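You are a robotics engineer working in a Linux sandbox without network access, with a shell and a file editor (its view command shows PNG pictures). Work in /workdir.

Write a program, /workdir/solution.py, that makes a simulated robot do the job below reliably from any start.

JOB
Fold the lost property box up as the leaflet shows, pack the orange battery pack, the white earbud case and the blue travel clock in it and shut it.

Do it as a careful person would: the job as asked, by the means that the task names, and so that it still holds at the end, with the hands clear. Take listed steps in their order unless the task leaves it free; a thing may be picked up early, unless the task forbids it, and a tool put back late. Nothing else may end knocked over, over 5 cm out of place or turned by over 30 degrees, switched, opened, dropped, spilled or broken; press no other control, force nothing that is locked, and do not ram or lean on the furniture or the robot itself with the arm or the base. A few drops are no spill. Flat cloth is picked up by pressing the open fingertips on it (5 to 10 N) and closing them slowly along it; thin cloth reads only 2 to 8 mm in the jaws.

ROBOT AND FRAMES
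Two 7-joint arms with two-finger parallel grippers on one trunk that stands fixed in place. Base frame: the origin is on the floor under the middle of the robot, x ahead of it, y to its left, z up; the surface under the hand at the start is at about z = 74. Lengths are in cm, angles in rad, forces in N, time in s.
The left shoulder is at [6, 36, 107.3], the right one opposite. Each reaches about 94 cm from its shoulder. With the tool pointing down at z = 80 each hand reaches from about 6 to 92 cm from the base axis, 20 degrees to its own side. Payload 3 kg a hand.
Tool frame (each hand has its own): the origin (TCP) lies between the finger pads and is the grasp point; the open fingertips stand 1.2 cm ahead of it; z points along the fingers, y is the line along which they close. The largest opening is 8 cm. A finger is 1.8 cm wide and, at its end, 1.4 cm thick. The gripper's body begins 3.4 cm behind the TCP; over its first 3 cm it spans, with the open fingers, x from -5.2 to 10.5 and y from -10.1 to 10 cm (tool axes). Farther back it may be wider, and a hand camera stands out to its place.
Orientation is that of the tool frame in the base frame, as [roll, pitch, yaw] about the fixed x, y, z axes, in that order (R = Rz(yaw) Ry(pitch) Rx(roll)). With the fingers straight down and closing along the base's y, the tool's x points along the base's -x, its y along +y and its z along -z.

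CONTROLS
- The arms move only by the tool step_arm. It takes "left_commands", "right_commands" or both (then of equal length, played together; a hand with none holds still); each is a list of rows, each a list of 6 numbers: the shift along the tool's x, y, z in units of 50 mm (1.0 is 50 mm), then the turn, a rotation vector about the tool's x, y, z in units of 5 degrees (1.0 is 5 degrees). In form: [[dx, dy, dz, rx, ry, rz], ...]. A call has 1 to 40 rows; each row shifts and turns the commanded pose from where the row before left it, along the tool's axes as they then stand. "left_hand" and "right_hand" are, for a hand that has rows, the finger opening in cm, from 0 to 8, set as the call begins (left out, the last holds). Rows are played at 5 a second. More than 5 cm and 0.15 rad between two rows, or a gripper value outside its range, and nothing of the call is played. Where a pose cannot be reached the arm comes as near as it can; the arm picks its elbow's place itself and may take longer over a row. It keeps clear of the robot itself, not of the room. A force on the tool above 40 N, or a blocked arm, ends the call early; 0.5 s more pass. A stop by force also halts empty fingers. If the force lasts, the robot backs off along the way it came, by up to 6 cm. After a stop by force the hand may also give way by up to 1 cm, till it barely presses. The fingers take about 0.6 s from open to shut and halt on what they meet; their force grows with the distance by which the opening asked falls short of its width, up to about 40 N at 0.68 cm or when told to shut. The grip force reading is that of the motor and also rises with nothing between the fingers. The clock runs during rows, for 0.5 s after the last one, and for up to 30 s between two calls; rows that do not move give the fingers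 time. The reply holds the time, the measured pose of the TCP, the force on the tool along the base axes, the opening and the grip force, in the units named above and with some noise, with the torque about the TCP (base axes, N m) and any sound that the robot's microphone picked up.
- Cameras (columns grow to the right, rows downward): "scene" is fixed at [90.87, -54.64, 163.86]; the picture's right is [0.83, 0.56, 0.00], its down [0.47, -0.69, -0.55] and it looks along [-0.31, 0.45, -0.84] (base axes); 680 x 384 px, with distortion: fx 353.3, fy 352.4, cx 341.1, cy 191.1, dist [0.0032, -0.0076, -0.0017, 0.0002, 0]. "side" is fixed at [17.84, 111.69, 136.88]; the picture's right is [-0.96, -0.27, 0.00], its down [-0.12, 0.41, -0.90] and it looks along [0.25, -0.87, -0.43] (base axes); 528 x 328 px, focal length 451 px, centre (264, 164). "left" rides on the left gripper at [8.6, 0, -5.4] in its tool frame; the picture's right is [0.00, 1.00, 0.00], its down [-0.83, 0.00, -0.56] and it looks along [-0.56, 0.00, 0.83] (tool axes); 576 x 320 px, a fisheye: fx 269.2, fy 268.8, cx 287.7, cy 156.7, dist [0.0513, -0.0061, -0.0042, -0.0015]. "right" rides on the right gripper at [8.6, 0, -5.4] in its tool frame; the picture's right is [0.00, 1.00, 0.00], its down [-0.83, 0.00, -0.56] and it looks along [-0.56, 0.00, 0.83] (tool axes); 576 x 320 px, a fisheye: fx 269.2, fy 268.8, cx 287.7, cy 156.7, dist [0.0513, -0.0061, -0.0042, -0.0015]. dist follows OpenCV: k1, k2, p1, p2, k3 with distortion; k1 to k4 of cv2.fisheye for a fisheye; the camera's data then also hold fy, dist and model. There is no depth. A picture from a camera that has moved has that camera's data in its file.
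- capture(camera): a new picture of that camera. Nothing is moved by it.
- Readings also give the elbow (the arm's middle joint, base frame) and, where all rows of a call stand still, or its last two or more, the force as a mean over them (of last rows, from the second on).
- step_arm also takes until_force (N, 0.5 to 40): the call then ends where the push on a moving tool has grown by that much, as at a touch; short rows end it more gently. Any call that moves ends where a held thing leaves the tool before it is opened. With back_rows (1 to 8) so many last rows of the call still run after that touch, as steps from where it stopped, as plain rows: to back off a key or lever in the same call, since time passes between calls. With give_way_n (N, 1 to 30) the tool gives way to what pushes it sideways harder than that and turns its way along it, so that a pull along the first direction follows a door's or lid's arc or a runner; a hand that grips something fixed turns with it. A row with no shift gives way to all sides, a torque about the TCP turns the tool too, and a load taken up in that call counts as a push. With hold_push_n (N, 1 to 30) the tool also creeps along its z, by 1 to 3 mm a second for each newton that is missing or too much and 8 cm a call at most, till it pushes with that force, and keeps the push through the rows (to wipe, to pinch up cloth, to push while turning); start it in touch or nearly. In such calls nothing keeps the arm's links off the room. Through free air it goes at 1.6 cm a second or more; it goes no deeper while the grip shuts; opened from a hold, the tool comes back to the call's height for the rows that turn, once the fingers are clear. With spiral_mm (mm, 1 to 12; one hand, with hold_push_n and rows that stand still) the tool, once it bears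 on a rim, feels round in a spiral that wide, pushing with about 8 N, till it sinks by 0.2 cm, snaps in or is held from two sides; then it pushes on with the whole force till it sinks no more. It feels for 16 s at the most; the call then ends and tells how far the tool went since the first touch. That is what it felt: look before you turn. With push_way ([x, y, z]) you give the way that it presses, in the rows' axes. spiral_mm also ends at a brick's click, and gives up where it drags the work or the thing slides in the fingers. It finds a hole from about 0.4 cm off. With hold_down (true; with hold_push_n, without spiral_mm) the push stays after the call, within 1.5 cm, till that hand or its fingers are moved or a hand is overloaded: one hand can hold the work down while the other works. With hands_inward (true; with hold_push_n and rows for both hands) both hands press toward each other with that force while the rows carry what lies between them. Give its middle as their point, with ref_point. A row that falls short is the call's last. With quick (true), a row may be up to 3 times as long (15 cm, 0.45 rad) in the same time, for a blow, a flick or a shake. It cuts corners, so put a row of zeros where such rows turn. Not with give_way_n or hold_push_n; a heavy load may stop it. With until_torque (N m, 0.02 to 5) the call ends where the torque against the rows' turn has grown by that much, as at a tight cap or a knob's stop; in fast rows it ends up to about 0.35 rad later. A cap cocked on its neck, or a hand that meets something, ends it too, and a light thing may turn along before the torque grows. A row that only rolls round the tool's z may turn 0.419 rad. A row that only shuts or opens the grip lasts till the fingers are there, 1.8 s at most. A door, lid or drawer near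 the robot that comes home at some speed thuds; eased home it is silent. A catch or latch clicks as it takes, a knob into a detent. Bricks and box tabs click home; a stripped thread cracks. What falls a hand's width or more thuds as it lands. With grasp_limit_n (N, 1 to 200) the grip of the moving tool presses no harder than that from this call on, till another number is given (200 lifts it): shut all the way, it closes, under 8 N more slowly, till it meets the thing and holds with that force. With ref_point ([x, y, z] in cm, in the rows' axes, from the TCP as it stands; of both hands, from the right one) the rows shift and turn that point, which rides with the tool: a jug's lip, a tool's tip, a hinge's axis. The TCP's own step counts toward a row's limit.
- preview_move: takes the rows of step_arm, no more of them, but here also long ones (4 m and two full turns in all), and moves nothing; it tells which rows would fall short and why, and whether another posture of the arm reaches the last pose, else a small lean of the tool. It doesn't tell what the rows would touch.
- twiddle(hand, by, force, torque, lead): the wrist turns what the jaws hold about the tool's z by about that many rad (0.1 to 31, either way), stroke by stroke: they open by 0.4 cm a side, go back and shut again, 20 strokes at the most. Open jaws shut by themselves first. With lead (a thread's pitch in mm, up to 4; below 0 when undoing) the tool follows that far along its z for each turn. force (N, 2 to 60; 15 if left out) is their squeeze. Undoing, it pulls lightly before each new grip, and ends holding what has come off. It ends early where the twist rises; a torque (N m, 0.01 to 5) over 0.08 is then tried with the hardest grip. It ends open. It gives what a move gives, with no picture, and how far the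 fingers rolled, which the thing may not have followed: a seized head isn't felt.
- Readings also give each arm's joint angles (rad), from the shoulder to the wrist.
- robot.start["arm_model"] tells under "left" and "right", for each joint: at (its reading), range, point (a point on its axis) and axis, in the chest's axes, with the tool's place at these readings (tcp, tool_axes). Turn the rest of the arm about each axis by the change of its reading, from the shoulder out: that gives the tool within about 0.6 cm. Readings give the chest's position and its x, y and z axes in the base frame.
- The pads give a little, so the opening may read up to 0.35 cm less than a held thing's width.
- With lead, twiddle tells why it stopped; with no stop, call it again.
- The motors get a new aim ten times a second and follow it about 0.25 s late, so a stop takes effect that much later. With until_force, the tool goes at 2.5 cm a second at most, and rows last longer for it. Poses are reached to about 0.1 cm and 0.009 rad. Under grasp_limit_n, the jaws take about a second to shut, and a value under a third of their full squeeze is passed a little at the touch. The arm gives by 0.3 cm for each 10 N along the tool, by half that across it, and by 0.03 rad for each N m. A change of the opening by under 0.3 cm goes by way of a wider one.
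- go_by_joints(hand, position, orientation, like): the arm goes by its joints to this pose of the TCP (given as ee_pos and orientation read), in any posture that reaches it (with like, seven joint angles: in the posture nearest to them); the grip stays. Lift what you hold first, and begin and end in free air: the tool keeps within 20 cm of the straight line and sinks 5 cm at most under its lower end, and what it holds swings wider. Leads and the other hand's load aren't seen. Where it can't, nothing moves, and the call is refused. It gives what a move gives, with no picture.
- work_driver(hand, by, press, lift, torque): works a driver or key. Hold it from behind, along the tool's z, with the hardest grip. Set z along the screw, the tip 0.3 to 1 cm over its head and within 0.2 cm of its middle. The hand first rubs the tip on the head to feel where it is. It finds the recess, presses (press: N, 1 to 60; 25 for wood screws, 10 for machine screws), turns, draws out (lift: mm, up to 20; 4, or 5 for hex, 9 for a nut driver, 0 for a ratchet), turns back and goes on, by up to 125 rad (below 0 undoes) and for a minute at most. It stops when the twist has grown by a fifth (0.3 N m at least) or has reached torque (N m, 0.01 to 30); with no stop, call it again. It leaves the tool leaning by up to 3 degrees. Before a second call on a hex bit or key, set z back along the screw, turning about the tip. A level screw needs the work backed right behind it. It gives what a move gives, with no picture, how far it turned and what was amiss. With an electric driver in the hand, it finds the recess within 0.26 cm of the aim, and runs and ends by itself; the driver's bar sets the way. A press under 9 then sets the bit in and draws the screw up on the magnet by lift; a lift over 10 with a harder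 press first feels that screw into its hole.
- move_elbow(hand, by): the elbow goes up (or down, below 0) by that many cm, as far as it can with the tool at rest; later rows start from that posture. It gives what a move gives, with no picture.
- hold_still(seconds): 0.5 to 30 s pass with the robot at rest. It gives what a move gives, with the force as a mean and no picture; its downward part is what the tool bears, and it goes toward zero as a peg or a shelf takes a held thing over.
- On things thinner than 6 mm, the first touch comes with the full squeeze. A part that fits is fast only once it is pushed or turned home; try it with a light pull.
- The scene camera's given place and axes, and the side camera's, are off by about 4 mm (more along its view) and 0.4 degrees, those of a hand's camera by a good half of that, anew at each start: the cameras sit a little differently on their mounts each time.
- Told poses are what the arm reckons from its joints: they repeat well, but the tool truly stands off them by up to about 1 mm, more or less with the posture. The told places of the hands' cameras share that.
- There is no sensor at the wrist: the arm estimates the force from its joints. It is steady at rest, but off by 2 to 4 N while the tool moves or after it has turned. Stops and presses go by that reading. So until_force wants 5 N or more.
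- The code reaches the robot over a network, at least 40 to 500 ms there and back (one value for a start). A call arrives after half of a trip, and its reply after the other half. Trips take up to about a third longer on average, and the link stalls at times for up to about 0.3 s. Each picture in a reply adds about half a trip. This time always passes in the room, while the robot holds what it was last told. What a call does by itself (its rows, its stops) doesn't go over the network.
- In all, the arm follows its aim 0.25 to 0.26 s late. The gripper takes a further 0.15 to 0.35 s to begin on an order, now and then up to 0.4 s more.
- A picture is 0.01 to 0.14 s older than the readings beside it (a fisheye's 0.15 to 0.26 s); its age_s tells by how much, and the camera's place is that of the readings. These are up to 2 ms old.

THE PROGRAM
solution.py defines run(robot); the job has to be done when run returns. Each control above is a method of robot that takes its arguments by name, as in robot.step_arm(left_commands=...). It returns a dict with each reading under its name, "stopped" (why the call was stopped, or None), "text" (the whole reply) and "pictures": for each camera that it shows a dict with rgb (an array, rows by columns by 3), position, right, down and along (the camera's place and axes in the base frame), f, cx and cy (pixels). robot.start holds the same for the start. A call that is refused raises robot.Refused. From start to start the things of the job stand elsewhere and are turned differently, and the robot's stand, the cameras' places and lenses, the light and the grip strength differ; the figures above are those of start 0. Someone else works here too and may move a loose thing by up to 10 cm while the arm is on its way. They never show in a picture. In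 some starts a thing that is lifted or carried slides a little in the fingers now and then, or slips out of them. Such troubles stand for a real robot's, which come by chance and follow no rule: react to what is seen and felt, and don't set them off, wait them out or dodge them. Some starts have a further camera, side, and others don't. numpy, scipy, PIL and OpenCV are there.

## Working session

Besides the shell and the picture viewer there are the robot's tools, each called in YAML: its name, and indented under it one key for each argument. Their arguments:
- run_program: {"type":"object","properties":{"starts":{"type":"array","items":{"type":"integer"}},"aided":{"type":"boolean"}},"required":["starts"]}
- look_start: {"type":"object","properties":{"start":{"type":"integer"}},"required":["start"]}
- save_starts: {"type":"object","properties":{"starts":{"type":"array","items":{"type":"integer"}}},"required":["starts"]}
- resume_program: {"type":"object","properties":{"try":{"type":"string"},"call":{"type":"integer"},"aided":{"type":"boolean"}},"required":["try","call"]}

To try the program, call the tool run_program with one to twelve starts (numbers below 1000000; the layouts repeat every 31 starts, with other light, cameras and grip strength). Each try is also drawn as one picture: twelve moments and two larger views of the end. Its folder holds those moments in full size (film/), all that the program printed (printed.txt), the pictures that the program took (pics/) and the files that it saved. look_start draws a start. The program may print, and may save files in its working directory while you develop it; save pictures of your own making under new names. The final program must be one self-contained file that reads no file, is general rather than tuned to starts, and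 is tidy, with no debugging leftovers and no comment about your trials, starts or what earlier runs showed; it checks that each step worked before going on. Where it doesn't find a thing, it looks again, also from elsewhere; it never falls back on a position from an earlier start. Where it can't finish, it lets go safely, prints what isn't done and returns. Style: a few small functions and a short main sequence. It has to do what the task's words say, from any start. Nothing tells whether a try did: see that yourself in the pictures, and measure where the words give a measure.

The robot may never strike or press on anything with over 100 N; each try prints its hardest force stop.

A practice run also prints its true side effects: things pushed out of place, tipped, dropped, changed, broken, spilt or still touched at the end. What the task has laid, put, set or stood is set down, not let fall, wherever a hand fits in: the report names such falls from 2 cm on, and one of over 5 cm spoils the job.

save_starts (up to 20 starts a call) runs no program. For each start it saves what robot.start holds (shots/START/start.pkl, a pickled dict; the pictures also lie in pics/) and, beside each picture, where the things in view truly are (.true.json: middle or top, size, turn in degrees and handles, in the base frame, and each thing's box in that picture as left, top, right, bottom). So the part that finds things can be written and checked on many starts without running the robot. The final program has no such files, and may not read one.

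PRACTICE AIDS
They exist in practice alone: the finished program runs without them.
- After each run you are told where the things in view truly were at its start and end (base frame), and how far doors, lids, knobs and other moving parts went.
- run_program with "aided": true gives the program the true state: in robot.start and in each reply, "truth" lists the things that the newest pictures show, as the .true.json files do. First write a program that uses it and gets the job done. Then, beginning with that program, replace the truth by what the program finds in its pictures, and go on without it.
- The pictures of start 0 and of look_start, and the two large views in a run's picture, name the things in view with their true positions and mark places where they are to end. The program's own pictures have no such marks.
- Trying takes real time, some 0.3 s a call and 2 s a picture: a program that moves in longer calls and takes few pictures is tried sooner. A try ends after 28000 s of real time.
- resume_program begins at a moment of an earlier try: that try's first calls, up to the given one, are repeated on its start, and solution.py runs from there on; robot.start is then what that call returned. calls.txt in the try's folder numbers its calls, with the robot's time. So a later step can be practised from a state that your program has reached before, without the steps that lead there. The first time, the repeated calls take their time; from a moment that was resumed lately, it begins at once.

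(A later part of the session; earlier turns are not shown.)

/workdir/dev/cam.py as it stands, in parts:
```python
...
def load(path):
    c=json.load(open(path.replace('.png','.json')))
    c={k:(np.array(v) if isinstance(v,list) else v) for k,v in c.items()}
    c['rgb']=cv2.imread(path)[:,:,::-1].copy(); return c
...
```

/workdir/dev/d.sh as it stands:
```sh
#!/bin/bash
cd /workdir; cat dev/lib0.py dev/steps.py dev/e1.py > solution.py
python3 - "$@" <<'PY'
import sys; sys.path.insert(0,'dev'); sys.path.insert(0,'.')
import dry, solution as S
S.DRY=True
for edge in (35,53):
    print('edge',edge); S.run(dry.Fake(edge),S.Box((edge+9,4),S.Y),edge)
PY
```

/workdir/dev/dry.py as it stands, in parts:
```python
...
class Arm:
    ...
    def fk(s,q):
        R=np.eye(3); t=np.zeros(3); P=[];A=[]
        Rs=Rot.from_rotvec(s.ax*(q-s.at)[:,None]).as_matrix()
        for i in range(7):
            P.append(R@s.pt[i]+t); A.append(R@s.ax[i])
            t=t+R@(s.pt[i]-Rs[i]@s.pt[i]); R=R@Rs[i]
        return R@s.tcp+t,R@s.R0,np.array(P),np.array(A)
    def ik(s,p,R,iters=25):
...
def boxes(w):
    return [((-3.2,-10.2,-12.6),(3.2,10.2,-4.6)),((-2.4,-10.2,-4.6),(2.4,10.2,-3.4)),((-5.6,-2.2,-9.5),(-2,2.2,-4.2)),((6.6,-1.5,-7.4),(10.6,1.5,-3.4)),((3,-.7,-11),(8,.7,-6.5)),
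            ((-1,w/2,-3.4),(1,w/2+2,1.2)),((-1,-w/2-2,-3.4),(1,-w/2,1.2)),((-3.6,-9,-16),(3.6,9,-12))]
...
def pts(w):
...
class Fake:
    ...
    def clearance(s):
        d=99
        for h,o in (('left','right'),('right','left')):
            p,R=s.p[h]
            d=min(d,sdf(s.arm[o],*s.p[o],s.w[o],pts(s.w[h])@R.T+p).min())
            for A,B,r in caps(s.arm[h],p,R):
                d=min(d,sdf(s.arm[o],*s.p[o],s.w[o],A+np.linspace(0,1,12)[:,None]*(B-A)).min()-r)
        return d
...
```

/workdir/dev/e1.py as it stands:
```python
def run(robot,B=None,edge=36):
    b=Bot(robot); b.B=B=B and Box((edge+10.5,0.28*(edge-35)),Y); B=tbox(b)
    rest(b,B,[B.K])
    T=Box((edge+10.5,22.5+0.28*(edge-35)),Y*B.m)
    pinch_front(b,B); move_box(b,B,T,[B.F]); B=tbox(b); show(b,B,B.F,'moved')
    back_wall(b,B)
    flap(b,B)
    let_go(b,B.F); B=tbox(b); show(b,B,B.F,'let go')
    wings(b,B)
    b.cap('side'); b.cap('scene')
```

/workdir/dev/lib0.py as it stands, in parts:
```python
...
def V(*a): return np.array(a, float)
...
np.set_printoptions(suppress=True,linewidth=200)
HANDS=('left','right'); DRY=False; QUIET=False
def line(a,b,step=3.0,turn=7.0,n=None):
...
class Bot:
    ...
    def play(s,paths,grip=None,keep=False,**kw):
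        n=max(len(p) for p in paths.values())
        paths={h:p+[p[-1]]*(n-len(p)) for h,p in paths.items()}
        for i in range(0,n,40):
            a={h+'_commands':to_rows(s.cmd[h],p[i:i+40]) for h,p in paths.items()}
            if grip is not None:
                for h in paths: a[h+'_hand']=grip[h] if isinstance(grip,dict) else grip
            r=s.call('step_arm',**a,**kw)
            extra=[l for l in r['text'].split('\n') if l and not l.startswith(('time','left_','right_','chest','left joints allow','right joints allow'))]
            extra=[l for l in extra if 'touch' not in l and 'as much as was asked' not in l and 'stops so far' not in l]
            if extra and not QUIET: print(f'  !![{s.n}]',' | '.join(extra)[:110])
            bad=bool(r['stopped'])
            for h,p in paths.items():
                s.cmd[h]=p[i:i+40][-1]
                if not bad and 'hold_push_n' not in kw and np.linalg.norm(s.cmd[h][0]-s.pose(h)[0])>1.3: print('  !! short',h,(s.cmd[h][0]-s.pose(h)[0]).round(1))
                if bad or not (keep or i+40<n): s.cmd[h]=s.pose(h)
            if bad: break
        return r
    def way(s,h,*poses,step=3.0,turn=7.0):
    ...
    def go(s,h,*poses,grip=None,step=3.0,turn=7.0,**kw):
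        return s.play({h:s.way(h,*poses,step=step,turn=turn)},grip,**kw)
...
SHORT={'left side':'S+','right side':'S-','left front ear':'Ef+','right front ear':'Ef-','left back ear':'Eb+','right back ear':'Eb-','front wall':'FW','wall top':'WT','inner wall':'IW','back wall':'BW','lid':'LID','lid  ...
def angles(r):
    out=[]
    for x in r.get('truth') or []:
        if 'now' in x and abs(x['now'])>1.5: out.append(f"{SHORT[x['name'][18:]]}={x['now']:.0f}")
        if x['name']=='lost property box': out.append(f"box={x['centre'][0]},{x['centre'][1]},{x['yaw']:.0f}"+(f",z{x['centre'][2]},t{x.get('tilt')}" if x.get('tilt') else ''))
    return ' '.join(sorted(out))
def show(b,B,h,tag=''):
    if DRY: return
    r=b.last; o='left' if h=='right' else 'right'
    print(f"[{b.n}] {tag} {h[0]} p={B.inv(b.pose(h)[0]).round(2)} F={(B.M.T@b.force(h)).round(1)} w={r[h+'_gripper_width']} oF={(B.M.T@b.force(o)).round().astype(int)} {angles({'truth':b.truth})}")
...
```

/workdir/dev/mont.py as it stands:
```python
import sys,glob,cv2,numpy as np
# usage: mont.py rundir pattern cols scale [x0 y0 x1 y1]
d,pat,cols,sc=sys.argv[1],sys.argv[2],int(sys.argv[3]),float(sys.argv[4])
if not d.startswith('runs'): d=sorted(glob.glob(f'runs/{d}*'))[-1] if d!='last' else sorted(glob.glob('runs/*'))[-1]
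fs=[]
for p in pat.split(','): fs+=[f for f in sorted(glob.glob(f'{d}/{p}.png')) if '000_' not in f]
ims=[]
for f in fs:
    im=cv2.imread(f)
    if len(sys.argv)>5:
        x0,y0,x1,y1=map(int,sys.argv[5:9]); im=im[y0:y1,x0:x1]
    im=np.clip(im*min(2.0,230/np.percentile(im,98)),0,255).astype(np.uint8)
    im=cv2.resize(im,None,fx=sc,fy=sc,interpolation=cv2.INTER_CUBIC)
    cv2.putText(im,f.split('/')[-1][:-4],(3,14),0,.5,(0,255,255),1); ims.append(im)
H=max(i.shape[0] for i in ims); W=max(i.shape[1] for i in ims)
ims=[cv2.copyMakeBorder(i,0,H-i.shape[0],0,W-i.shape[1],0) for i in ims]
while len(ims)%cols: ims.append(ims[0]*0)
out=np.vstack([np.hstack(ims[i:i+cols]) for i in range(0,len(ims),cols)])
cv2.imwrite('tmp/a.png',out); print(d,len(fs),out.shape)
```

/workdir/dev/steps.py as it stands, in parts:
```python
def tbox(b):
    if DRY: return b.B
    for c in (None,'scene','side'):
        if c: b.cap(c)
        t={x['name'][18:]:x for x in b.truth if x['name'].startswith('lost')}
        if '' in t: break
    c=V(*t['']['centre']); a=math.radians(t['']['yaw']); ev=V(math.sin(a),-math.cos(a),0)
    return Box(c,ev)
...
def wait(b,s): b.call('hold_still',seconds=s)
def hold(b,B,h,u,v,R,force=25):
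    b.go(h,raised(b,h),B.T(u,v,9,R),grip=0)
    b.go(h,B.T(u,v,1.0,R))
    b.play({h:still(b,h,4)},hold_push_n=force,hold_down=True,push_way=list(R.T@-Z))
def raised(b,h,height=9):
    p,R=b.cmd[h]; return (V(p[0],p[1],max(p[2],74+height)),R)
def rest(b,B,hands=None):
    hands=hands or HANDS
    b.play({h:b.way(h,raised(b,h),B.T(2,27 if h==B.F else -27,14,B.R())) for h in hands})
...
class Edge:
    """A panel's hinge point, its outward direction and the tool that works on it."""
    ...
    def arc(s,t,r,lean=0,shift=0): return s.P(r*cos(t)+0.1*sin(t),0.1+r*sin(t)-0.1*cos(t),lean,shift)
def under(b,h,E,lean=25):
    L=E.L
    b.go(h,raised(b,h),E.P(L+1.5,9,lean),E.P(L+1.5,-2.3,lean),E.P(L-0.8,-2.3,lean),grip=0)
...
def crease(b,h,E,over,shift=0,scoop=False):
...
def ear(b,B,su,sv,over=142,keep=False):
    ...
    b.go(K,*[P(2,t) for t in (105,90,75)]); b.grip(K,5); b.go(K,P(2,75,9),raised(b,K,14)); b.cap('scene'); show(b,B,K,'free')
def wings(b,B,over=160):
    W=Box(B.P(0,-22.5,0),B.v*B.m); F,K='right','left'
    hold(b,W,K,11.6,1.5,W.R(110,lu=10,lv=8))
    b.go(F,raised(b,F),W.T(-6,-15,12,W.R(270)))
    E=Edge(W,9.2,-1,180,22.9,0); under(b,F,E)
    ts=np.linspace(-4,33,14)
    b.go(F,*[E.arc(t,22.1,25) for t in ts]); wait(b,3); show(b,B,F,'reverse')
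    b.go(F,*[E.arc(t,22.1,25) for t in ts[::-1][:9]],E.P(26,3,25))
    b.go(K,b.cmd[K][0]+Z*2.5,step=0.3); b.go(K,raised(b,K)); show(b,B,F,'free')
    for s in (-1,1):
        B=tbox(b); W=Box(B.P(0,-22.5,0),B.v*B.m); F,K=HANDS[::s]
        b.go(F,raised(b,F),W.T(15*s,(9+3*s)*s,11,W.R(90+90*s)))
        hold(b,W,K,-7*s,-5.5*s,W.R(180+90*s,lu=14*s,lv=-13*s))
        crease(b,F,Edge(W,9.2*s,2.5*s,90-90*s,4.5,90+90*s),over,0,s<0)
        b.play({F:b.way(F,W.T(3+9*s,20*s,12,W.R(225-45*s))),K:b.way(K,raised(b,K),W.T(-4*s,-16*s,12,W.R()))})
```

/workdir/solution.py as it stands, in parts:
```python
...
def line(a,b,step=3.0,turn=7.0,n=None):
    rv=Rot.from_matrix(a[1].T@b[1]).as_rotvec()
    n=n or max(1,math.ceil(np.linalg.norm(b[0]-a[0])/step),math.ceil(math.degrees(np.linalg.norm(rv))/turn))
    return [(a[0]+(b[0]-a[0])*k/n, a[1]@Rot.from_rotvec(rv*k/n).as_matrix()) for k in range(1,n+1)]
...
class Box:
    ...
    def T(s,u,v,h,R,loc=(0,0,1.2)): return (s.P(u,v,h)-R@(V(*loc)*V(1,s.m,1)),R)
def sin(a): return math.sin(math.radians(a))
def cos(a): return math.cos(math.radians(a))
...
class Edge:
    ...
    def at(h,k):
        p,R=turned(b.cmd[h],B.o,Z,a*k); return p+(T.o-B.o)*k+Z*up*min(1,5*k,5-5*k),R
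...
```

```bash
cd /workdir; cat > dev/search.py <<'E'
import sys; sys.path.insert(0,'dev'); sys.path.insert(0,'.')
import dry, solution as S, numpy as np
from solution import V,sin,cos
def rect(o,a,b,step=0.5):
    o,a,b=map(np.array,(o,a,b)); na=int(np.linalg.norm(a)/step)+2; nb=int(np.linalg.norm(b)/step)+2
    return (o+np.linspace(0,1,na)[:,None,None]*a+np.linspace(0,1,nb)[None,:,None]*b).reshape(-1,3)
def tray():
    P=[rect((s*9.6,-8.2,0),(0,16.7,0),(0,0,5.3)) for s in (1,-1)]+[rect((-9.5,8.3,0),(19,0,0),(0,0,5.4))]
    P+=[rect((s*9.6,-8.23,0),(-s*5.8,-1.0,0),(0,0,5.2)) for s in (1,-1)]
    return np.vstack(P)
def hand_sdf(p,R,w,X):
    L=(X-p)@R; d=np.full(len(X),99.)
    for lo,hi in dry.boxes(w):
        e=np.maximum(np.array(lo)-L,L-np.array(hi)); d=np.minimum(d,np.linalg.norm(np.maximum(e,0),axis=1)+np.minimum(e.max(1),0))
    return d
def settle(arm,poses):
    a=(arm.tcp,arm.R0); arm.q=arm.at.copy()
    for q in poses:
        for x in S.line(a,q,6,15): e=arm.ik(*x,iters=8)
        a=q
    e=arm.ik(*q); m=np.minimum(arm.q-arm.lim[:,0],arm.lim[:,1]-arm.q); m[3]=min(m[3],arm.q[3]-0.5)
    return m.min()-e[0]-10*e[1]
E
cat > tmp/s1.py <<'E'
import sys; sys.path.insert(0,'dev')
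from search import *
rng=np.random.default_rng(0)
def score(s,wh,x):
    hu,hv,hc,hlu,hlv,wv,wlv,wl=x; hh='left' if wh=='right' else 'right'; out=[]
    for edge in (35,53):
        B=S.Box((edge+10.5,22.5+0.28*(edge-35)),S.Y); f=dry.Fake(edge)
        obs=np.vstack([tray(),rect((-8.5,-29.9,0),(17,0,0),(0,-1.5,4.3))]+([rect((-9.2,-27.8,0),(0,9,0),(0,0,4.6))] if s>0 else []))
        obs=obs@B.M.T+B.o
        H=B.T(hu,hv,0.2,B.R(hc,hlu,hlv)); m=settle(f.arm[hh],[B.T(hu,hv,9,B.R((hc+180)/2)),H]); f.p[hh]=H; f.w={'left':0,'right':0}
        out+=[m*8,hand_sdf(*H,0,obs).min()*2,(dry.pts(0)@H[1].T+H[0])[dry.pts(0)[:,2]<-3,2].min()-74]
        cam=90+90*s
        for t in (90,160):
            R=B.R(cam,wl*s,wlv); Wp=B.T(s*(9.2+3.3*cos(t)),wv,0.1+3.3*sin(t),R,(0.9*-s*cos(cam),0,1.2))
            m=settle(f.arm[wh],[B.T(s*9,wv,10,B.R(180 if s>0 else (270 if wh=='right' else 90))),Wp]); f.p[wh]=Wp
            out+=[m*8,f.clearance(),hand_sdf(*Wp,0,obs).min()*2]
    return min(out),np.round(out,1)
for s,wh,xs in ((1,'right',[(-6,-14.7,90,10,5,-26.8,0,10),(-6,-14.7,90,10,5,-26.8,-10,10),(-7,-15,150,-8,5,-26.5,-8,10),(-7,-16,180,-10,0,-26.5,0,10)]),
              (1,'left',[(-7,-28,270,14,-13,-20,12,10),(-7,-28,210,-10,-5,-20,8,10),(-7,-28,180,-12,0,-20,0,10),(-7,-28,240,-10,-13,-20,8,10)]),
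              (-1,'right',[(6,-14.7,90,-10,5,-26.8,0,10),(6,-14.7,90,-10,5,-26.8,-10,10),(7,-15,30,8,5,-26.5,-8,10),(7,-15,60,8,5,-26.5,-8,10)])):
    for x in xs: print(s,wh,x,*score(s,wh,x))
E
time python3 tmp/s1.py
```

```text
1 right (-6, -14.7, 90, 10, 5, -26.8, 0, 10) -0.5418213859387135 [ 4.3  2.   2.7  8.6  1.9  4.5  8.2 -0.5  2.3  8.2  2.   2.7 -0.2  1.9  4.5  3.9 -0.5  2.3]
1 right (-6, -14.7, 90, 10, 5, -26.8, -10, 10) 0.4813033254026138 [4.3 2.  2.7 8.3 1.9 4.3 7.6 0.5 0.8 8.2 2.  2.7 3.2 1.9 4.3 5.  0.5 0.8]
1 right (-7, -15, 150, -8, 5, -26.5, -8, 10) -1.180344827677935 [ 3.3 -1.2  3.   8.5  8.5  4.9  7.7  6.9  1.   5.7 -1.2  3.   2.7  8.5  4.9  4.9  6.9  1. ]
1 right (-7, -16, 180, -10, 0, -26.5, 0, 10) -1.262661331373889 [ 3.7 -1.2  2.9  8.6  5.8  5.   8.2  2.3  2.3  5.9 -1.2  2.9 -1.3  5.8  5.   3.8  2.3  2.3]
1 left (-7, -28, 270, 14, -13, -20, 12, 10) -2.4460595922110624 [ 4.4 -2.4  1.6  8.5  1.6  1.9  7.8 -0.9 -0.3  7.1 -2.4  1.6  5.6  1.6  1.9  6.  -0.9 -0.3]
1 left (-7, -28, 210, -10, -5, -20, 8, 10) -0.4487865233194106 [ 3.7 -0.4  2.7  8.6  6.2  3.2  8.   3.7  0.5  6.4 -0.4  2.7  5.4  6.2  3.2  6.   3.7  0.5]
1 left (-7, -28, 180, -12, 0, -20, 0, 10) -0.32251032605560503 [ 3.9 -0.3  2.5  8.5  5.6  6.2  8.5  2.6  2.3  6.7 -0.3  2.5  4.7  5.6  6.2  5.8  2.6  2.3]
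1 left (-7, -28, 240, -10, -13, -20, 8, 10) -0.4163338576879756 [ 2.2 -0.4  1.6  8.6  6.8  3.2  8.   3.8  0.5  5.4 -0.4  1.6  5.4  6.8  3.2  6.   3.8  0.5]
-1 right (6, -14.7, 90, -10, 5, -26.8, 0, 10) -0.5418213859387127 [ 5.1  2.   2.7  3.6  1.9  4.5  4.3 -0.5  2.3  7.3  2.   2.7  7.7  1.9  4.5  7.7 -0.5  2.3]
-1 right (6, -14.7, 90, -10, 5, -26.8, -10, 10) 0.48130332540261467 [5.1 2.  2.7 3.2 1.9 4.3 3.1 0.5 0.8 7.3 2.  2.7 6.1 1.9 4.3 6.2 0.5 0.8]
-1 right (7, -15, 30, 8, 5, -26.5, -8, 10) -1.180344827677935 [ 7.3 -1.2  3.   3.4  8.5  4.9  3.6  6.9  1.   6.1 -1.2  3.   6.4  8.2  4.9  6.5  6.9  1. ]
-1 right (7, -15, 60, 8, 5, -26.5, -8, 10) 0.0941844909669447 [7.3 0.1 3.1 3.4 7.9 4.9 3.6 5.7 1.  6.2 0.1 3.1 6.4 7.9 4.9 6.5 5.7 1. ]
real	0m2.434s
user	0m2.248s
sys	0m0.134s
```

```bash
cd /workdir; python3 - <<'E'
s=open('tmp/s1.py').read()
s=s[:s.index("for s,wh,xs")]
s=s.replace("if s>0 else []","if s>0 else []")
s+='''
import sys
cases=[(1,'left',(-4.5,-26,180,-8,4,-20.2,5,10)),(-1,'right',(6,-15.5,50,5,3,-26.5,-6,10))]
s,wh,x=cases[int(sys.argv[1])]; x=np.array(x,float); best=score(s,wh,x)
lo=np.array([-8,-28.3,0,-20,-20,-26.8,-15,8]); hi=np.array([8,-14.7,300,20,20,-20.1,15,12])
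for it in range(220):
    y=np.clip(x+rng.normal(size=8)*np.array([1,1,15,3,3,.7,3,1])*(rng.random(8)<0.5),lo,hi); c=score(s,wh,y)
    if c[0]>best[0]: x,best=y,c
print(s,wh,x.round(1),*best)
'''
open('tmp/s1.py','w').write(s)
E
python3 tmp/s1.py 0 & python3 tmp/s1.py 1; wait
```

```text
1 left [ -5.7 -25.2 182.4  -4.8   3.7 -20.6   9.6  12. ] 0.8404475771659152 [5.  0.9 3.8 8.4 2.  3.6 8.2 0.8 1.2 7.6 0.9 3.8 5.  2.  3.6 5.8 0.8 1.2]
-1 right [  8.  -17.6  54.1   7.6  -0.9 -26.4   4.3   8.2] 3.2043942126430767 [8.2 3.4 3.4 3.8 5.5 5.4 4.5 3.4 3.2 5.6 3.4 3.4 8.2 4.2 5.4 8.  3.4 3.2]
```

```bash
cd /workdir; sed -i 's/\[rect((-9.2,-27.8,0),(0,9,0),(0,0,4.6))\] if s>0 else \[\]/[rect((9.2,-27.8,0),(0,9,0),(0,0,4.6))] if s<0 else []/; s/^cases=.*/cases=[(1,"left",(-8,-25,210,-7,2,-20.3,0,9)),(-1,"right",(5,-15,60,3,3,-26.5,-4,10))]/; s/range(220)/range(400)/' tmp/s1.py; python3 tmp/s1.py 0 & python3 tmp/s1.py 1; wait
```

```text
1 left [ -8.  -25.7 209.4 -12.5   5.9 -20.1   0.7  12. ] 2.276562347340205 [4.5 2.3 2.4 8.4 5.2 6.1 8.4 2.3 2.3 7.9 2.3 2.4 4.2 4.2 6.1 5.6 2.3 2.3]
-1 right [  8.  -14.7 101.1  -2.   11.4 -26.4   1.4   8.4] 2.5005461666358704 [6.1 2.5 2.6 3.7 5.6 5.3 4.4 2.5 2.7 6.6 2.5 2.6 7.9 5.5 5.3 8.  2.5 2.7]
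```

```bash
cd /workdir; python3 - <<'E'
s=open('dev/steps.py').read()
s=s[:s.index("def wings(")]+'''def wings(b,B,over=160):
    F,K=B.F,B.K
    b.go(K,raised(b,K),B.T(-10,-32,14,B.R(270)))
    E=Edge(B,9.2,-25,180,22.9,0); under(b,K,E)
    hold(b,B,F,11.6,-20.8,B.R(110,lu=10,lv=8))
    ts=np.linspace(-4,33,14)
    b.go(K,*[E.arc(t,22.1,25) for t in ts]); wait(b,3); show(b,B,K,'reverse')
    b.go(K,*[E.arc(t,22.1,25) for t in ts[::-1][:9]],E.P(26,3,25))
    b.go(F,b.cmd[F][0]+Z*2.5,step=0.3); b.go(F,raised(b,F)); show(b,B,K,'free')
    B=tbox(b)
    b.go(F,B.T(15,-18,12,B.R())); b.go(K,raised(b,K,12),B.T(-12,-27,12,B.R(270)))
    hold(b,B,K,-7.5,-25.7,B.R(210,-12,6))
    crease(b,F,Edge(B,9.2,-20.6,0,4.5,180),over)
    b.play({F:b.way(F,B.T(12,-8,13,B.R(140))),K:b.way(K,raised(b,K,12),B.T(-14,-27,12,B.R(280)))})
    B=tbox(b)
    hold(b,B,F,7.5,-15,B.R(100,-2,9))
    crease(b,K,Edge(B,-9.2,-26.3,180,4.5,0),over,0,True)
    b.play({F:b.way(F,raised(b,F,12),B.T(4,6,13,B.R())),K:b.way(K,raised(b,K,12),B.T(-6,-36,12,B.R(270)))})
'''
open('dev/steps.py','w').write(s)
E
bash dev/d.sh
```

```text
edge 35
DRY[49] wings:261 crease:166 clear=1.25(8,)/9
DRY[51] wings:261 crease:168 clear=1.25(0,)/15
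edge 53
DRY[47] wings:261 crease:164 clear=1.47(9,)/10
DRY[48] wings:261 crease:165 clear=1.31(0,)/8
DRY[49] wings:261 crease:166 clear=1.11(8,)/9
DRY[51] wings:261 crease:168 clear=1.11(0,)/15
```

resume_program:
  try: "runs/022_start0"
  call: 115
  aided: true

```text
start 0: the program ran to its end; ended at 449 s after 63 calls; force stops 1, the hardest at 48 N; side effects: none; picture: runs/023_start0/film.png
truly, at the start (base frame, cm): lost property box middle [49.7, 7.9, 74.1], turned -168.0 degrees; orange battery pack middle [46.3, -35.9, 75.0], turned 118.0 degrees; lost property box inside top [49.7, 7.7, 74.2], turned -168.0 degrees; white earbud case middle [62.0, -49.9, 75.1], turned -145.0 degrees; blue travel clock middle [64.1, 34.8, 74.9], turned 67.0 degrees; lost property box front wall middle [47.4, 18.7, 74.1], turned to -0.0 degrees (shut 90.0, open 0.0); lost property box wall top middle [46.8, 21.5, 74.1], turned to -0.0 degrees (shut 90.0, open 0.0); lost property box inner wall middle [46.2, 24.2, 74.1], turned to -0.0 degrees (shut 90.0, open 0.0); lost property box left front ear middle [59.3, 21.3, 74.1], turned to -0.0 degrees (shut 90.0, open 0.0); lost property box right front ear middle [35.5, 16.2, 74.1], turned to -0.0 degrees (shut 90.0, open 0.0); lost property box left side middle [61.6, 10.4, 74.1], turned to 0.0 degrees (shut 90.0, open 0.0); lost property box right side middle [37.8, 5.3, 74.1], turned to 0.0 degrees (shut 90.0, open 0.0); lost property box lid flap middle [56.4, -23.5, 74.1], turned to 0.0 degrees (shut 90.0, open 0.0); lost property box back wall middle [52.0, -3.0, 74.1], turned to -0.0 degrees (shut 90.0, open 0.0); lost property box left back ear middle [63.9, -0.3, 74.1], turned to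 0.0 degrees (shut 90.0, open 0.0); lost property box right back ear middle [40.1, -5.5, 74.1], turned to 0.0 degrees (shut 90.0, open 0.0)
truly, at the end (base frame, cm): lost property box middle [46.5, 24.3, 74.1], turned -178.0 degrees; orange battery pack middle [46.0, -39.1, 75.0], turned 124.0 degrees; lost property box inside top [46.5, 24.2, 74.2], turned -178.0 degrees; white earbud case middle [62.0, -49.9, 75.1], turned -145.0 degrees; blue travel clock middle [64.1, 34.8, 74.9], turned 67.0 degrees; lost property box wall top middle [46.2, 32.6, 79.3], turned to 85.0 degrees (shut 90.0, open 0.0); lost property box left front ear middle [52.9, 32.8, 76.7], turned to 89.6 degrees (shut 90.0, open 0.0); lost property box inner wall middle [46.2, 32.3, 76.8], turned to 94.2 degrees (shut 90.0, open 0.0); lost property box front wall middle [46.2, 32.8, 76.7], turned to 89.5 degrees (shut 90.0, open 0.0); lost property box left side middle [56.1, 24.6, 76.7], turned to 89.0 degrees (shut 90.0, open 0.0); lost property box lid flap middle [47.5, -5.9, 76.3], turned to 79.8 degrees (shut 90.0, open 0.0); lost property box right front ear middle [39.5, 32.3, 76.7], turned to 89.6 degrees (shut 90.0, open 0.0); lost property box right side middle [36.8, 24.0, 76.7], turned to 89.0 degrees (shut 90.0, open 0.0); lost property box left back ear middle [53.7, 15.8, 76.7], turned to 79.4 degrees (shut 90.0, open 0.0); lost property box right lid wing middle [35.9, 1.8, 74.2], turned to 1.4 degrees (shut 90.0, open 0.0); lost property box lid middle [47.2, 2.5, 74.1], turned to 0.2 degrees (shut 90.0, open 0.0)
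truly, parts that move: lost property box front wall turns from 90 (shut) to 0 (open) degrees: -0 at the start, -0 to 90.6 on the way, 89.5 at the end; lost property box wall top turns from 90 (shut) to 0 (open) degrees: -0 at the start, -0 to 101.6 on the way, 85 at the end; lost property box inner wall turns from 90 (shut) to 0 (open) degrees: -0 at the start, -0 to 105.7 on the way, 94.2 at the end; lost property box left front ear turns from 90 (shut) to 0 (open) degrees: -0 at the start, -47.4 to 141 on the way, 89.6 at the end; lost property box right front ear turns from 90 (shut) to 0 (open) degrees: -0 at the start, -51.4 to 137.7 on the way, 89.6 at the end; lost property box left side turns from 90 (shut) to 0 (open) degrees: 0 at the start, -0.1 to 155.1 on the way, 89 at the end; lost property box right side turns from 90 (shut) to 0 (open) degrees: 0 at the start, 0 to 155.5 on the way, 89 at the end; lost property box lid flap turns from 90 (shut) to 0 (open) degrees: 0 at the start, -8 to 137 on the way, 79.8 at the end
T=84 box=46.6,22.8,-179
[18] free r p=[  3.97 -39.85  26.44] F=[1.6 0.7 2.5] w=0.0 oF=[ 0  2 -2] BW=2 Eb+=80 Eb-=80 Ef+=90 Ef-=90 FW=90 IW=96 S+=89 S-=89 WT=85 box=46.6,22.7,-179
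[22] pinched r p=[  0.03 -25.45  18.91] F=[-1.1  0.4  2.7] w=0.0 oF=[-1  1 -2] Eb+=80 Ef+=90 Ef-=90 FW=90 IW=96 LID=62 S+=89 S-=89 WT=85 box=46.6,22.7,-179
  !! short right [-0.2  1.4  0.2]
[25] over r p=[  0.19 -29.07   4.03] F=[ -1.5 -31.    4.2] w=0.0 oF=[ 2 28  4] Ef+=90 Ef-=90 FL=137 FW=90 IW=97 LID=9 S+=89 S-=89 WT=83 box=46.7,23.9,-179,z74.2,t1
  !![27] stopped in row 1 (right hand): the force on the tool passed its limit at 48 N (the readings are from after the
[29] free r p=[ -0.02 -30.57  13.97] F=[ 1.4  0.2 -0.2] w=3.48 oF=[-1  1 -2] Eb+=79 Ef+=90 Ef-=90 FL=80 FW=90 IW=96 LID=20 S+=89 S-=89 WT=84 box=46.8,24.2,-179,z74.2,t1
  !! short left [-0.2 -1.4 -0.2]
[31] let go l p=[3.99 8.15 9.94] F=[-1.5  0.8 -1.7] w=4.02 oF=[ 1 -1  0] Eb+=79 Ef+=90 Ef-=90 FL=80 FW=90 IW=95 LID=20 S+=89 S-=89 WT=84 box=46.8,24.2,-179
[38] reverse r p=[-10.77 -25.02  12.74] F=[ 0.1 -0.7  2.3] w=0.0 oF=[-7  5 24] Eb+=79 Eb-=80 Ef+=90 FL=80 S+=89 S-=89 W+=30 W-=4 box=48.3,24.2,-179,z79.3,t33
[41] free r p=[-18.09 -24.99   3.66] F=[ 1.7 -0.9  3.4] w=0.0 oF=[ 2  2 -1] Eb+=79 Eb-=80 Ef+=90 FL=80 S+=89 S-=89 W+=7 box=46.7,24.2,-179
[50] over l p=[  7.23 -20.63   2.43] F=[0.1 0.5 1. ] w=0.0 oF=[ 0 -6 25] Eb+=79 Eb-=80 Ef+=90 FL=80 S+=89 S-=89 W+=159 box=46.4,24.3,-178
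[51]    free l p=[ 13.26 -20.53  10.07] F=[-1.1  1.  -1.8] w=0.0 oF=[ 0 -9 24] Eb+=79 Eb-=80 Ef+=90 FL=80 S+=89 S-=89 W+=93 box=46.4,24.3,-178
  !![56] right hand out of reach, approached as far as the arm can: row 2 (row 2: the arm would meet the other arm; sho
  !! short right [  0.1   0.5 -14. ]
  !![57] right hand out of reach, approached as far as the arm can: row 1 (row 1: the arm would meet the other arm; sho
  !! short right [ 3.9  0.7 -8. ]
  !![58] right hand out of reach, approached as far as the arm can: row 1 (row 1: the arm would meet the other arm; sho
  !! short right [  7.1   0.8 -10.1]
[59] over r p=[-14.31 -26.85  12.4 ] F=[1.3 1.  1.5] w=0.0 oF=[-5  5 24] Eb+=79 Eb-=80 Ef+=90 FL=80 IW=94 S+=89 S-=89 W+=90 box=46.5,24.3,-178
  !![60] right hand out of reach, approached as far as the arm can: row 1 (row 1: the arm would meet the other arm; sho
  !! short right [ 1.   0.6 -2.2]
[60]    free r p=[-14.31 -26.85  12.4 ] F=[1.  1.6 1.5] w=0.0 oF=[-5  5 23] Eb+=79 Eb-=80 Ef+=90 FL=80 IW=94 S+=89 S-=89 W+=90 box=46.5,24.3,-178
```

```bash
cd /workdir; head -9 runs/023_start0/printed.txt | sed -E 's/E[bf][+-]=[-0-9]+ //g; s/S[+-]=[0-9]+ //g; s/(FW|IW|WT)=[0-9]+ //g' | cut -c1-190; python3 dev/mont.py last 'pics/*_scene' 3 1.0 120 0 560 300
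```

```text
[5] moved l p=[4.   8.28 4.16] F=[ 0.3 -0.9  0.9] w=0.63 oF=[1 0 2] box=46.5,22.7,-180
[8] tilted l p=[2.03 8.26 8.06] F=[-2.1  0.5 -2.7] w=0.63 oF=[2 1 2] box=45.9,22.7,-180,z77.1,t18
[10] scooped r p=[  4.03 -34.55   3.22] F=[ 2.6 -0.5  5.1] w=0.0 oF=[ 1  2 -2] LID=5 box=46.5,22.7,-180
[13] raised r p=[ 3.9  -9.96 22.75] F=[ 2.2 -1.1  3.9] w=0.0 oF=[-1  1 -2] FL=2 LID=89 box=46.6,22.7,-179
[16] up r p=[ 4.12 -9.42  7.85] F=[ 0.9 -1.   5.1] w=0.0 oF=[-2  4 -3] FL=-8 LID=127 box=46.6,22.8,-179
[18] free r p=[  3.97 -39.85  26.44] F=[1.6 0.7 2.5] w=0.0 oF=[ 0  2 -2] BW=2 box=46.6,22.7,-179
[22] pinched r p=[  0.03 -25.45  18.91] F=[-1.1  0.4  2.7] w=0.0 oF=[-1  1 -2] LID=62 box=46.6,22.7,-179
  !! short right [-0.2  1.4  0.2]
[25] over r p=[  0.19 -29.07   4.03] F=[ -1.5 -31.    4.2] w=0.0 oF=[ 2 28  4] FL=137 LID=9 box=46.7,23.9,-179,z74.2,t1
runs/023_start0 8 (900, 1320, 3)
```

View /workdir/tmp/a.png

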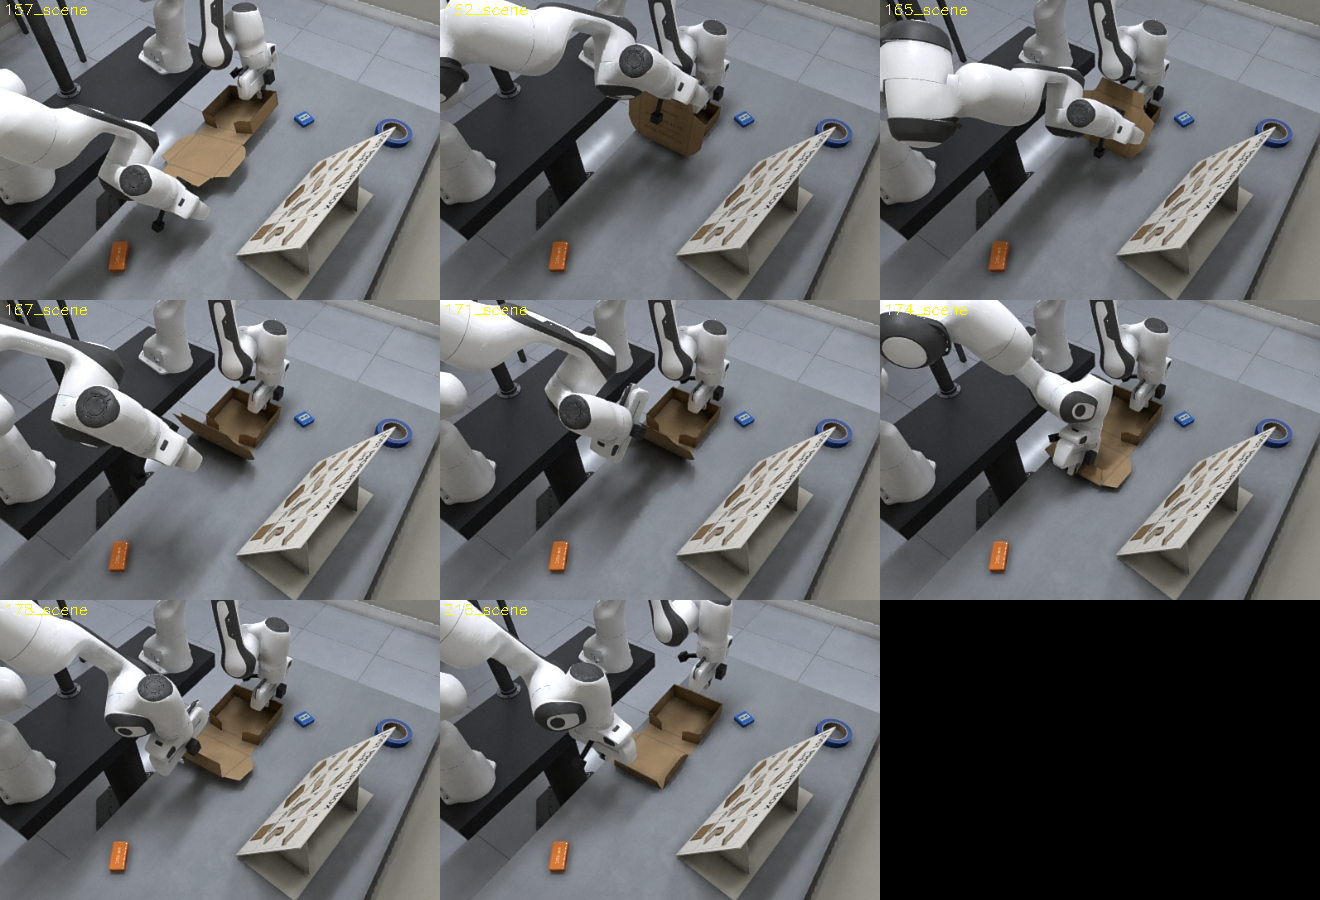

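```bash
cd /workdir
python3 - <<'E'
s=open('dev/lib0.py').read()
s=s.replace("[:110])","[:260])")
s=s.replace("""        if 'now' in x and abs(x['now'])>1.5:""","""        if 'now' in x and abs(x['now'])>1.5 and SHORT[x['name'][18:]] not in HIDE:""")
s=s.replace("QUIET=False","QUIET=False; HIDE=[]")
s=s.replace("""            bad=bool(r['stopped'])""","""            if 'out of reach' in r['text']: print('   q',r['left_joint angles'],r['right_joint angles']); raise SystemExit
            bad=bool(r['stopped'])""")
open('dev/lib0.py','w').write(s)
s=open('dev/e1.py').read()
s=s.replace("""    rest(b,B,[B.K])
""","""    HIDE.extend(['Ef+','Ef-','FW','IW','WT','S+','S-'])
    rest(b,B)
    for su in (1,-1): ear(b,B,su,-1,165); B=tbox(b)
    rest(b,B,[B.K])
""")
open('dev/e1.py','w').write(s)
E
bash dev/d.sh
```

```text
edge 35
DRY[72] wings:262 crease:167 clear=1.25(8,)/9
DRY[74] wings:262 crease:169 clear=1.25(0,)/15
edge 53
DRY[70] wings:262 crease:165 clear=1.47(9,)/10
DRY[71] wings:262 crease:166 clear=1.31(0,)/8
DRY[72] wings:262 crease:167 clear=1.11(8,)/9
DRY[74] wings:262 crease:169 clear=1.11(0,)/15
```

resume_program:
  try: "runs/022_start0"
  call: 115
  aided: true

```text
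start 0: the program ran to its end; ended at 309 s after 7 calls; force stops 0; side effects: parcel left side is still touched; parcel left back ear is still touched; picture: runs/024_start0/film.png
truly, at the start (base frame, cm): lost property box middle [49.7, 7.9, 74.1], turned -168.0 degrees; orange battery pack middle [46.3, -35.9, 75.0], turned 118.0 degrees; lost property box inside top [49.7, 7.7, 74.2], turned -168.0 degrees; white earbud case middle [62.0, -49.9, 75.1], turned -145.0 degrees; blue travel clock middle [64.1, 34.8, 74.9], turned 67.0 degrees; lost property box front wall middle [47.4, 18.7, 74.1], turned to -0.0 degrees (shut 90.0, open 0.0); lost property box wall top middle [46.8, 21.5, 74.1], turned to -0.0 degrees (shut 90.0, open 0.0); lost property box inner wall middle [46.2, 24.2, 74.1], turned to -0.0 degrees (shut 90.0, open 0.0); lost property box left front ear middle [59.3, 21.3, 74.1], turned to -0.0 degrees (shut 90.0, open 0.0); lost property box right front ear middle [35.5, 16.2, 74.1], turned to -0.0 degrees (shut 90.0, open 0.0); lost property box left side middle [61.6, 10.4, 74.1], turned to 0.0 degrees (shut 90.0, open 0.0); lost property box right side middle [37.8, 5.3, 74.1], turned to 0.0 degrees (shut 90.0, open 0.0); lost property box lid flap middle [56.4, -23.5, 74.1], turned to 0.0 degrees (shut 90.0, open 0.0); lost property box back wall middle [52.0, -3.0, 74.1], turned to -0.0 degrees (shut 90.0, open 0.0); lost property box left back ear middle [63.9, -0.3, 74.1], turned to 0.0 degrees (shut 90.0, open 0.0); lost property box right back ear middle [40.1, -5.5, 74.1], turned to 0.0 degrees (shut 90.0, open 0.0)
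truly, at the end (base frame, cm): lost property box middle [47.2, 0.2, 74.7], turned -175.0 degrees; orange battery pack middle [46.1, -39.1, 75.0], turned 124.0 degrees; lost property box inside top [47.2, 0.0, 74.8], turned -175.0 degrees; white earbud case middle [62.0, -49.9, 75.1], turned -145.0 degrees; blue travel clock middle [64.1, 34.8, 74.9], turned 67.0 degrees; lost property box left back ear middle [56.0, -4.9, 76.8], turned to 147.8 degrees (shut 90.0, open 0.0); lost property box left front ear middle [53.3, 9.0, 76.9], turned to 89.8 degrees (shut 90.0, open 0.0); lost property box left side middle [56.9, 1.0, 76.7], turned to 88.9 degrees (shut 90.0, open 0.0); lost property box back wall middle [48.2, -10.9, 74.7], turned to 0.3 degrees (shut 90.0, open 0.0); lost property box inner wall middle [46.6, 8.1, 77.4], turned to 94.7 degrees (shut 90.0, open 0.0); lost property box wall top middle [46.8, 8.4, 79.9], turned to 84.5 degrees (shut 90.0, open 0.0); lost property box front wall middle [46.6, 8.6, 77.3], turned to 89.5 degrees (shut 90.0, open 0.0); lost property box right back ear middle [41.3, -9.1, 77.7], turned to 79.6 degrees (shut 90.0, open 0.0); lost property box right side middle [37.8, -0.7, 77.9], turned to 89.1 degrees (shut 90.0, open 0.0); lost property box right front ear middle [39.9, 7.8, 77.7], turned to 89.6 degrees (shut 90.0, open 0.0); lost property box lid middle [49.2, -21.5, 74.8], turned to 0.2 degrees (shut 90.0, open 0.0)
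truly, parts that move: lost property box front wall turns from 90 (shut) to 0 (open) degrees: -0 at the start, -0 to 89.5 on the way, 89.5 at the end; lost property box wall top turns from 90 (shut) to 0 (open) degrees: -0 at the start, -0 to 84.5 on the way, 84.5 at the end; lost property box inner wall turns from 90 (shut) to 0 (open) degrees: -0 at the start, -0 to 95 on the way, 94.7 at the end; lost property box left front ear turns from 90 (shut) to 0 (open) degrees: -0 at the start, -0 to 89.8 on the way, 89.8 at the end; lost property box right front ear turns from 90 (shut) to 0 (open) degrees: -0 at the start, -0 to 89.6 on the way, 89.6 at the end; lost property box left side turns from 90 (shut) to 0 (open) degrees: 0 at the start, 0 to 90.1 on the way, 88.9 at the end; lost property box right side turns from 90 (shut) to 0 (open) degrees: 0 at the start, 0 to 89.1 on the way, 89.1 at the end; lost property box lid flap turns from 90 (shut) to 0 (open) degrees: 0 at the start, 0 to 0.5 on the way, 0.5 at the end
  !![7] right hand out of reach, approached as far as the arm can: row 17 (row 17: the arm would meet the other arm; short by 1.0 cm and 0.0 rad)
   q [0.66, 0.588, -0.162, 2.079, 0.937, 0.531, -1.773] [-0.073, 0.696, 0.616, 2.079, -0.731, 0.588, -0.246]
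```

```bash
cd /workdir; cat > tmp/c.py <<'E'
import sys; sys.path.insert(0,'dev')
import dry, numpy as np
np.set_printoptions(suppress=True,precision=1,linewidth=200)
def report(ql,qr):
    f=dry.Fake(36); C={}
    for h,q in (('left',ql),('right',qr)):
        a=f.arm[h]; a.q=np.array(q); x,Q,P,A=a.fk(a.q); a.P=P; f.p[h]=(x,Q); f.w[h]=0
        C[h]=dict(sh=P[1],el=P[3],wr=P[5],j7=P[6],fl=x-Q[:,2]*11,tcp=x); print(h,{k:v.round(1).tolist() for k,v in C[h].items()})
    print('my clearance',f.clearance())
    segs=[('sh','el'),('el','wr'),('wr','j7'),('j7','fl'),('fl','tcp')]
    t=np.linspace(0,1,30)[:,None]
    for a in segs:
        print(a,[round(float(np.linalg.norm((C['left'][a[0]]*(1-t)+C['left'][a[1]]*t)[:,None]-(C['right'][b[0]]*(1-t)+C['right'][b[1]]*t)[None],axis=2).min()),1) for b in segs])
report([0.66, 0.588, -0.162, 2.079, 0.937, 0.531, -1.773],[-0.073, 0.696, 0.616, 2.079, -0.731, 0.588, -0.246])
E
python3 tmp/c.py; grep -n "arm" start0/pics/000_scene.json | head -2; python3 -c "
import pickle;S=pickle.load(open('shots/0/start.pkl','rb'));print(S['arm_model']['left'])"
```

```text
left {'sh': [6.0, 36.0, 107.3], 'el': [26.0, 22.2, 129.1], 'wr': [49.1, 11.9, 98.9], 'j7': [56.9, 10.6, 87.6], 'fl': [57.0, 10.9, 88.5], 'tcp': [56.4, 7.1, 78.2]}
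right {'sh': [6.0, -36.0, 107.3], 'el': [31.7, -33.1, 127.2], 'wr': [49.4, -12.6, 98.8], 'j7': [53.7, -4.9, 88.1], 'fl': [53.7, -4.9, 89.1], 'tcp': [53.7, -4.9, 78.1]}
my clearance 2.546323154424586
('sh', 'el') [55.6, 49.7, 51.7, 55.7, 55.7]
('el', 'wr') [52.2, 24.6, 20.6, 20.1, 20.1]
('wr', 'j7') [55.9, 24.4, 15.8, 15.8, 15.8]
('j7', 'fl') [63.8, 26.8, 15.9, 15.9, 15.8]
('fl', 'tcp') [63.8, 26.8, 15.0, 15.0, 12.3]
{'at': [0.26442, -0.16266, 0.11624, 2.50839, 0.02723, 0.79535, 0.35971], 'range': [[-2.86234, 2.86234], [-1.72788, 1.72788], [-2.86234, 2.86234], [0.10472, 3.03687], [-2.86234, 2.86234], [-0.57596, 3.12414], [-3.64774, 2.07694]], 'point': [[6.0, 36.0, 0.0], [6.0, 36.0, 0.0], [1.06, 37.34, 31.18], [8.62, 34.3, 32.51], [39.59, 22.38, 11.5], [39.59, 22.38, 11.5], [47.82, 19.28, 0.8]], 'axis': [[0.0, 0.0, -1.0], [0.2613, 0.9653, 0.0], [0.1563, -0.0423, -0.9868], [0.3701, 0.9288, 0.0188], [-0.6678, 0.2519, 0.7004], [0.3523, 0.9359, -0.0006], [0.0006, 0.0005, 1.0]], 'slides': [False, False, False, False, False, False, False], 'tcp': [47.81, 19.27, -9.2], 'tool_axes': [[-1.0, 0.0004, 0.0006], [0.0004, 1.0, -0.0005], [-0.0006, -0.0005, -1.0]]}
```

View /workdir/runs/024_start0/film.png

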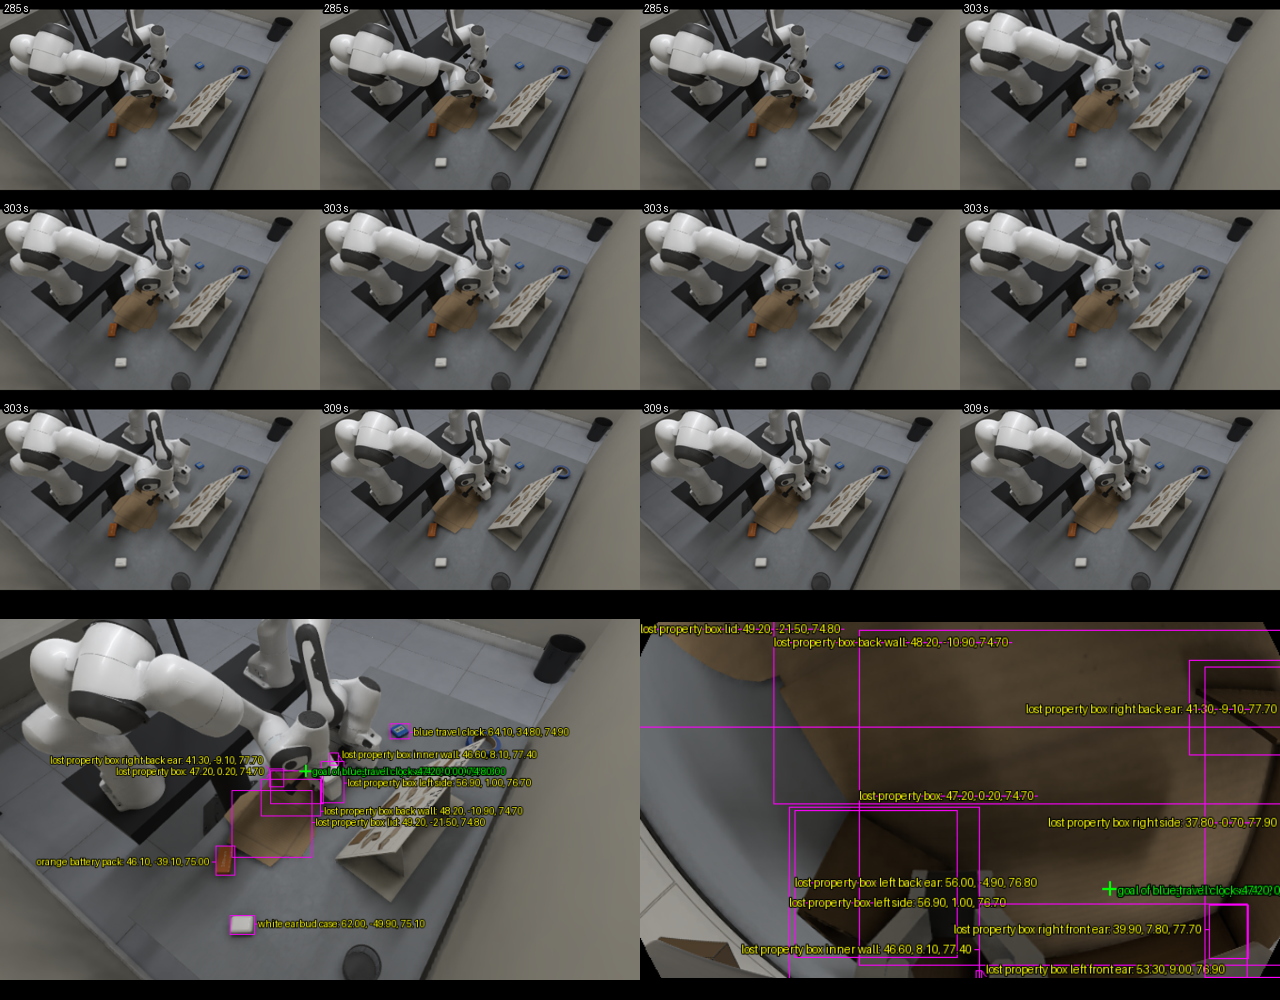

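```bash
cd /workdir; wc -l runs/023_start0/calls.txt; sed -n '168,174p' runs/023_start0/calls.txt; cat dev/lib0.py dev/steps.py > solution.py; cat >> solution.py <<'E'
def run(robot):
    b=Bot(robot); r=b.last
    print(r['left_joint angles'],r['right_joint angles'],r['left_elbow'],r['right_elbow'],r['right_ee_pos'])
    R=b.cmd['right'][1]
    for d in ((0,0,-3),(0,0,3),(3,0,0),(-3,0,0),(0,3,0),(0,-3,0)):
        t=robot.preview_move(right_commands=[list(R.T@V(*d)/5)+[0,0,0]])['text']
        print(d,t[:200].replace('\n',' '))
E
```

```text
178 runs/023_start0/calls.txt
168 430.9 s step_arm
169 432.9 s step_arm
170 434.3 s step_arm
171 435.4 s step_arm
172 436.2 s step_arm
173 437.1 s step_arm
174 442.8 s hold_still
```

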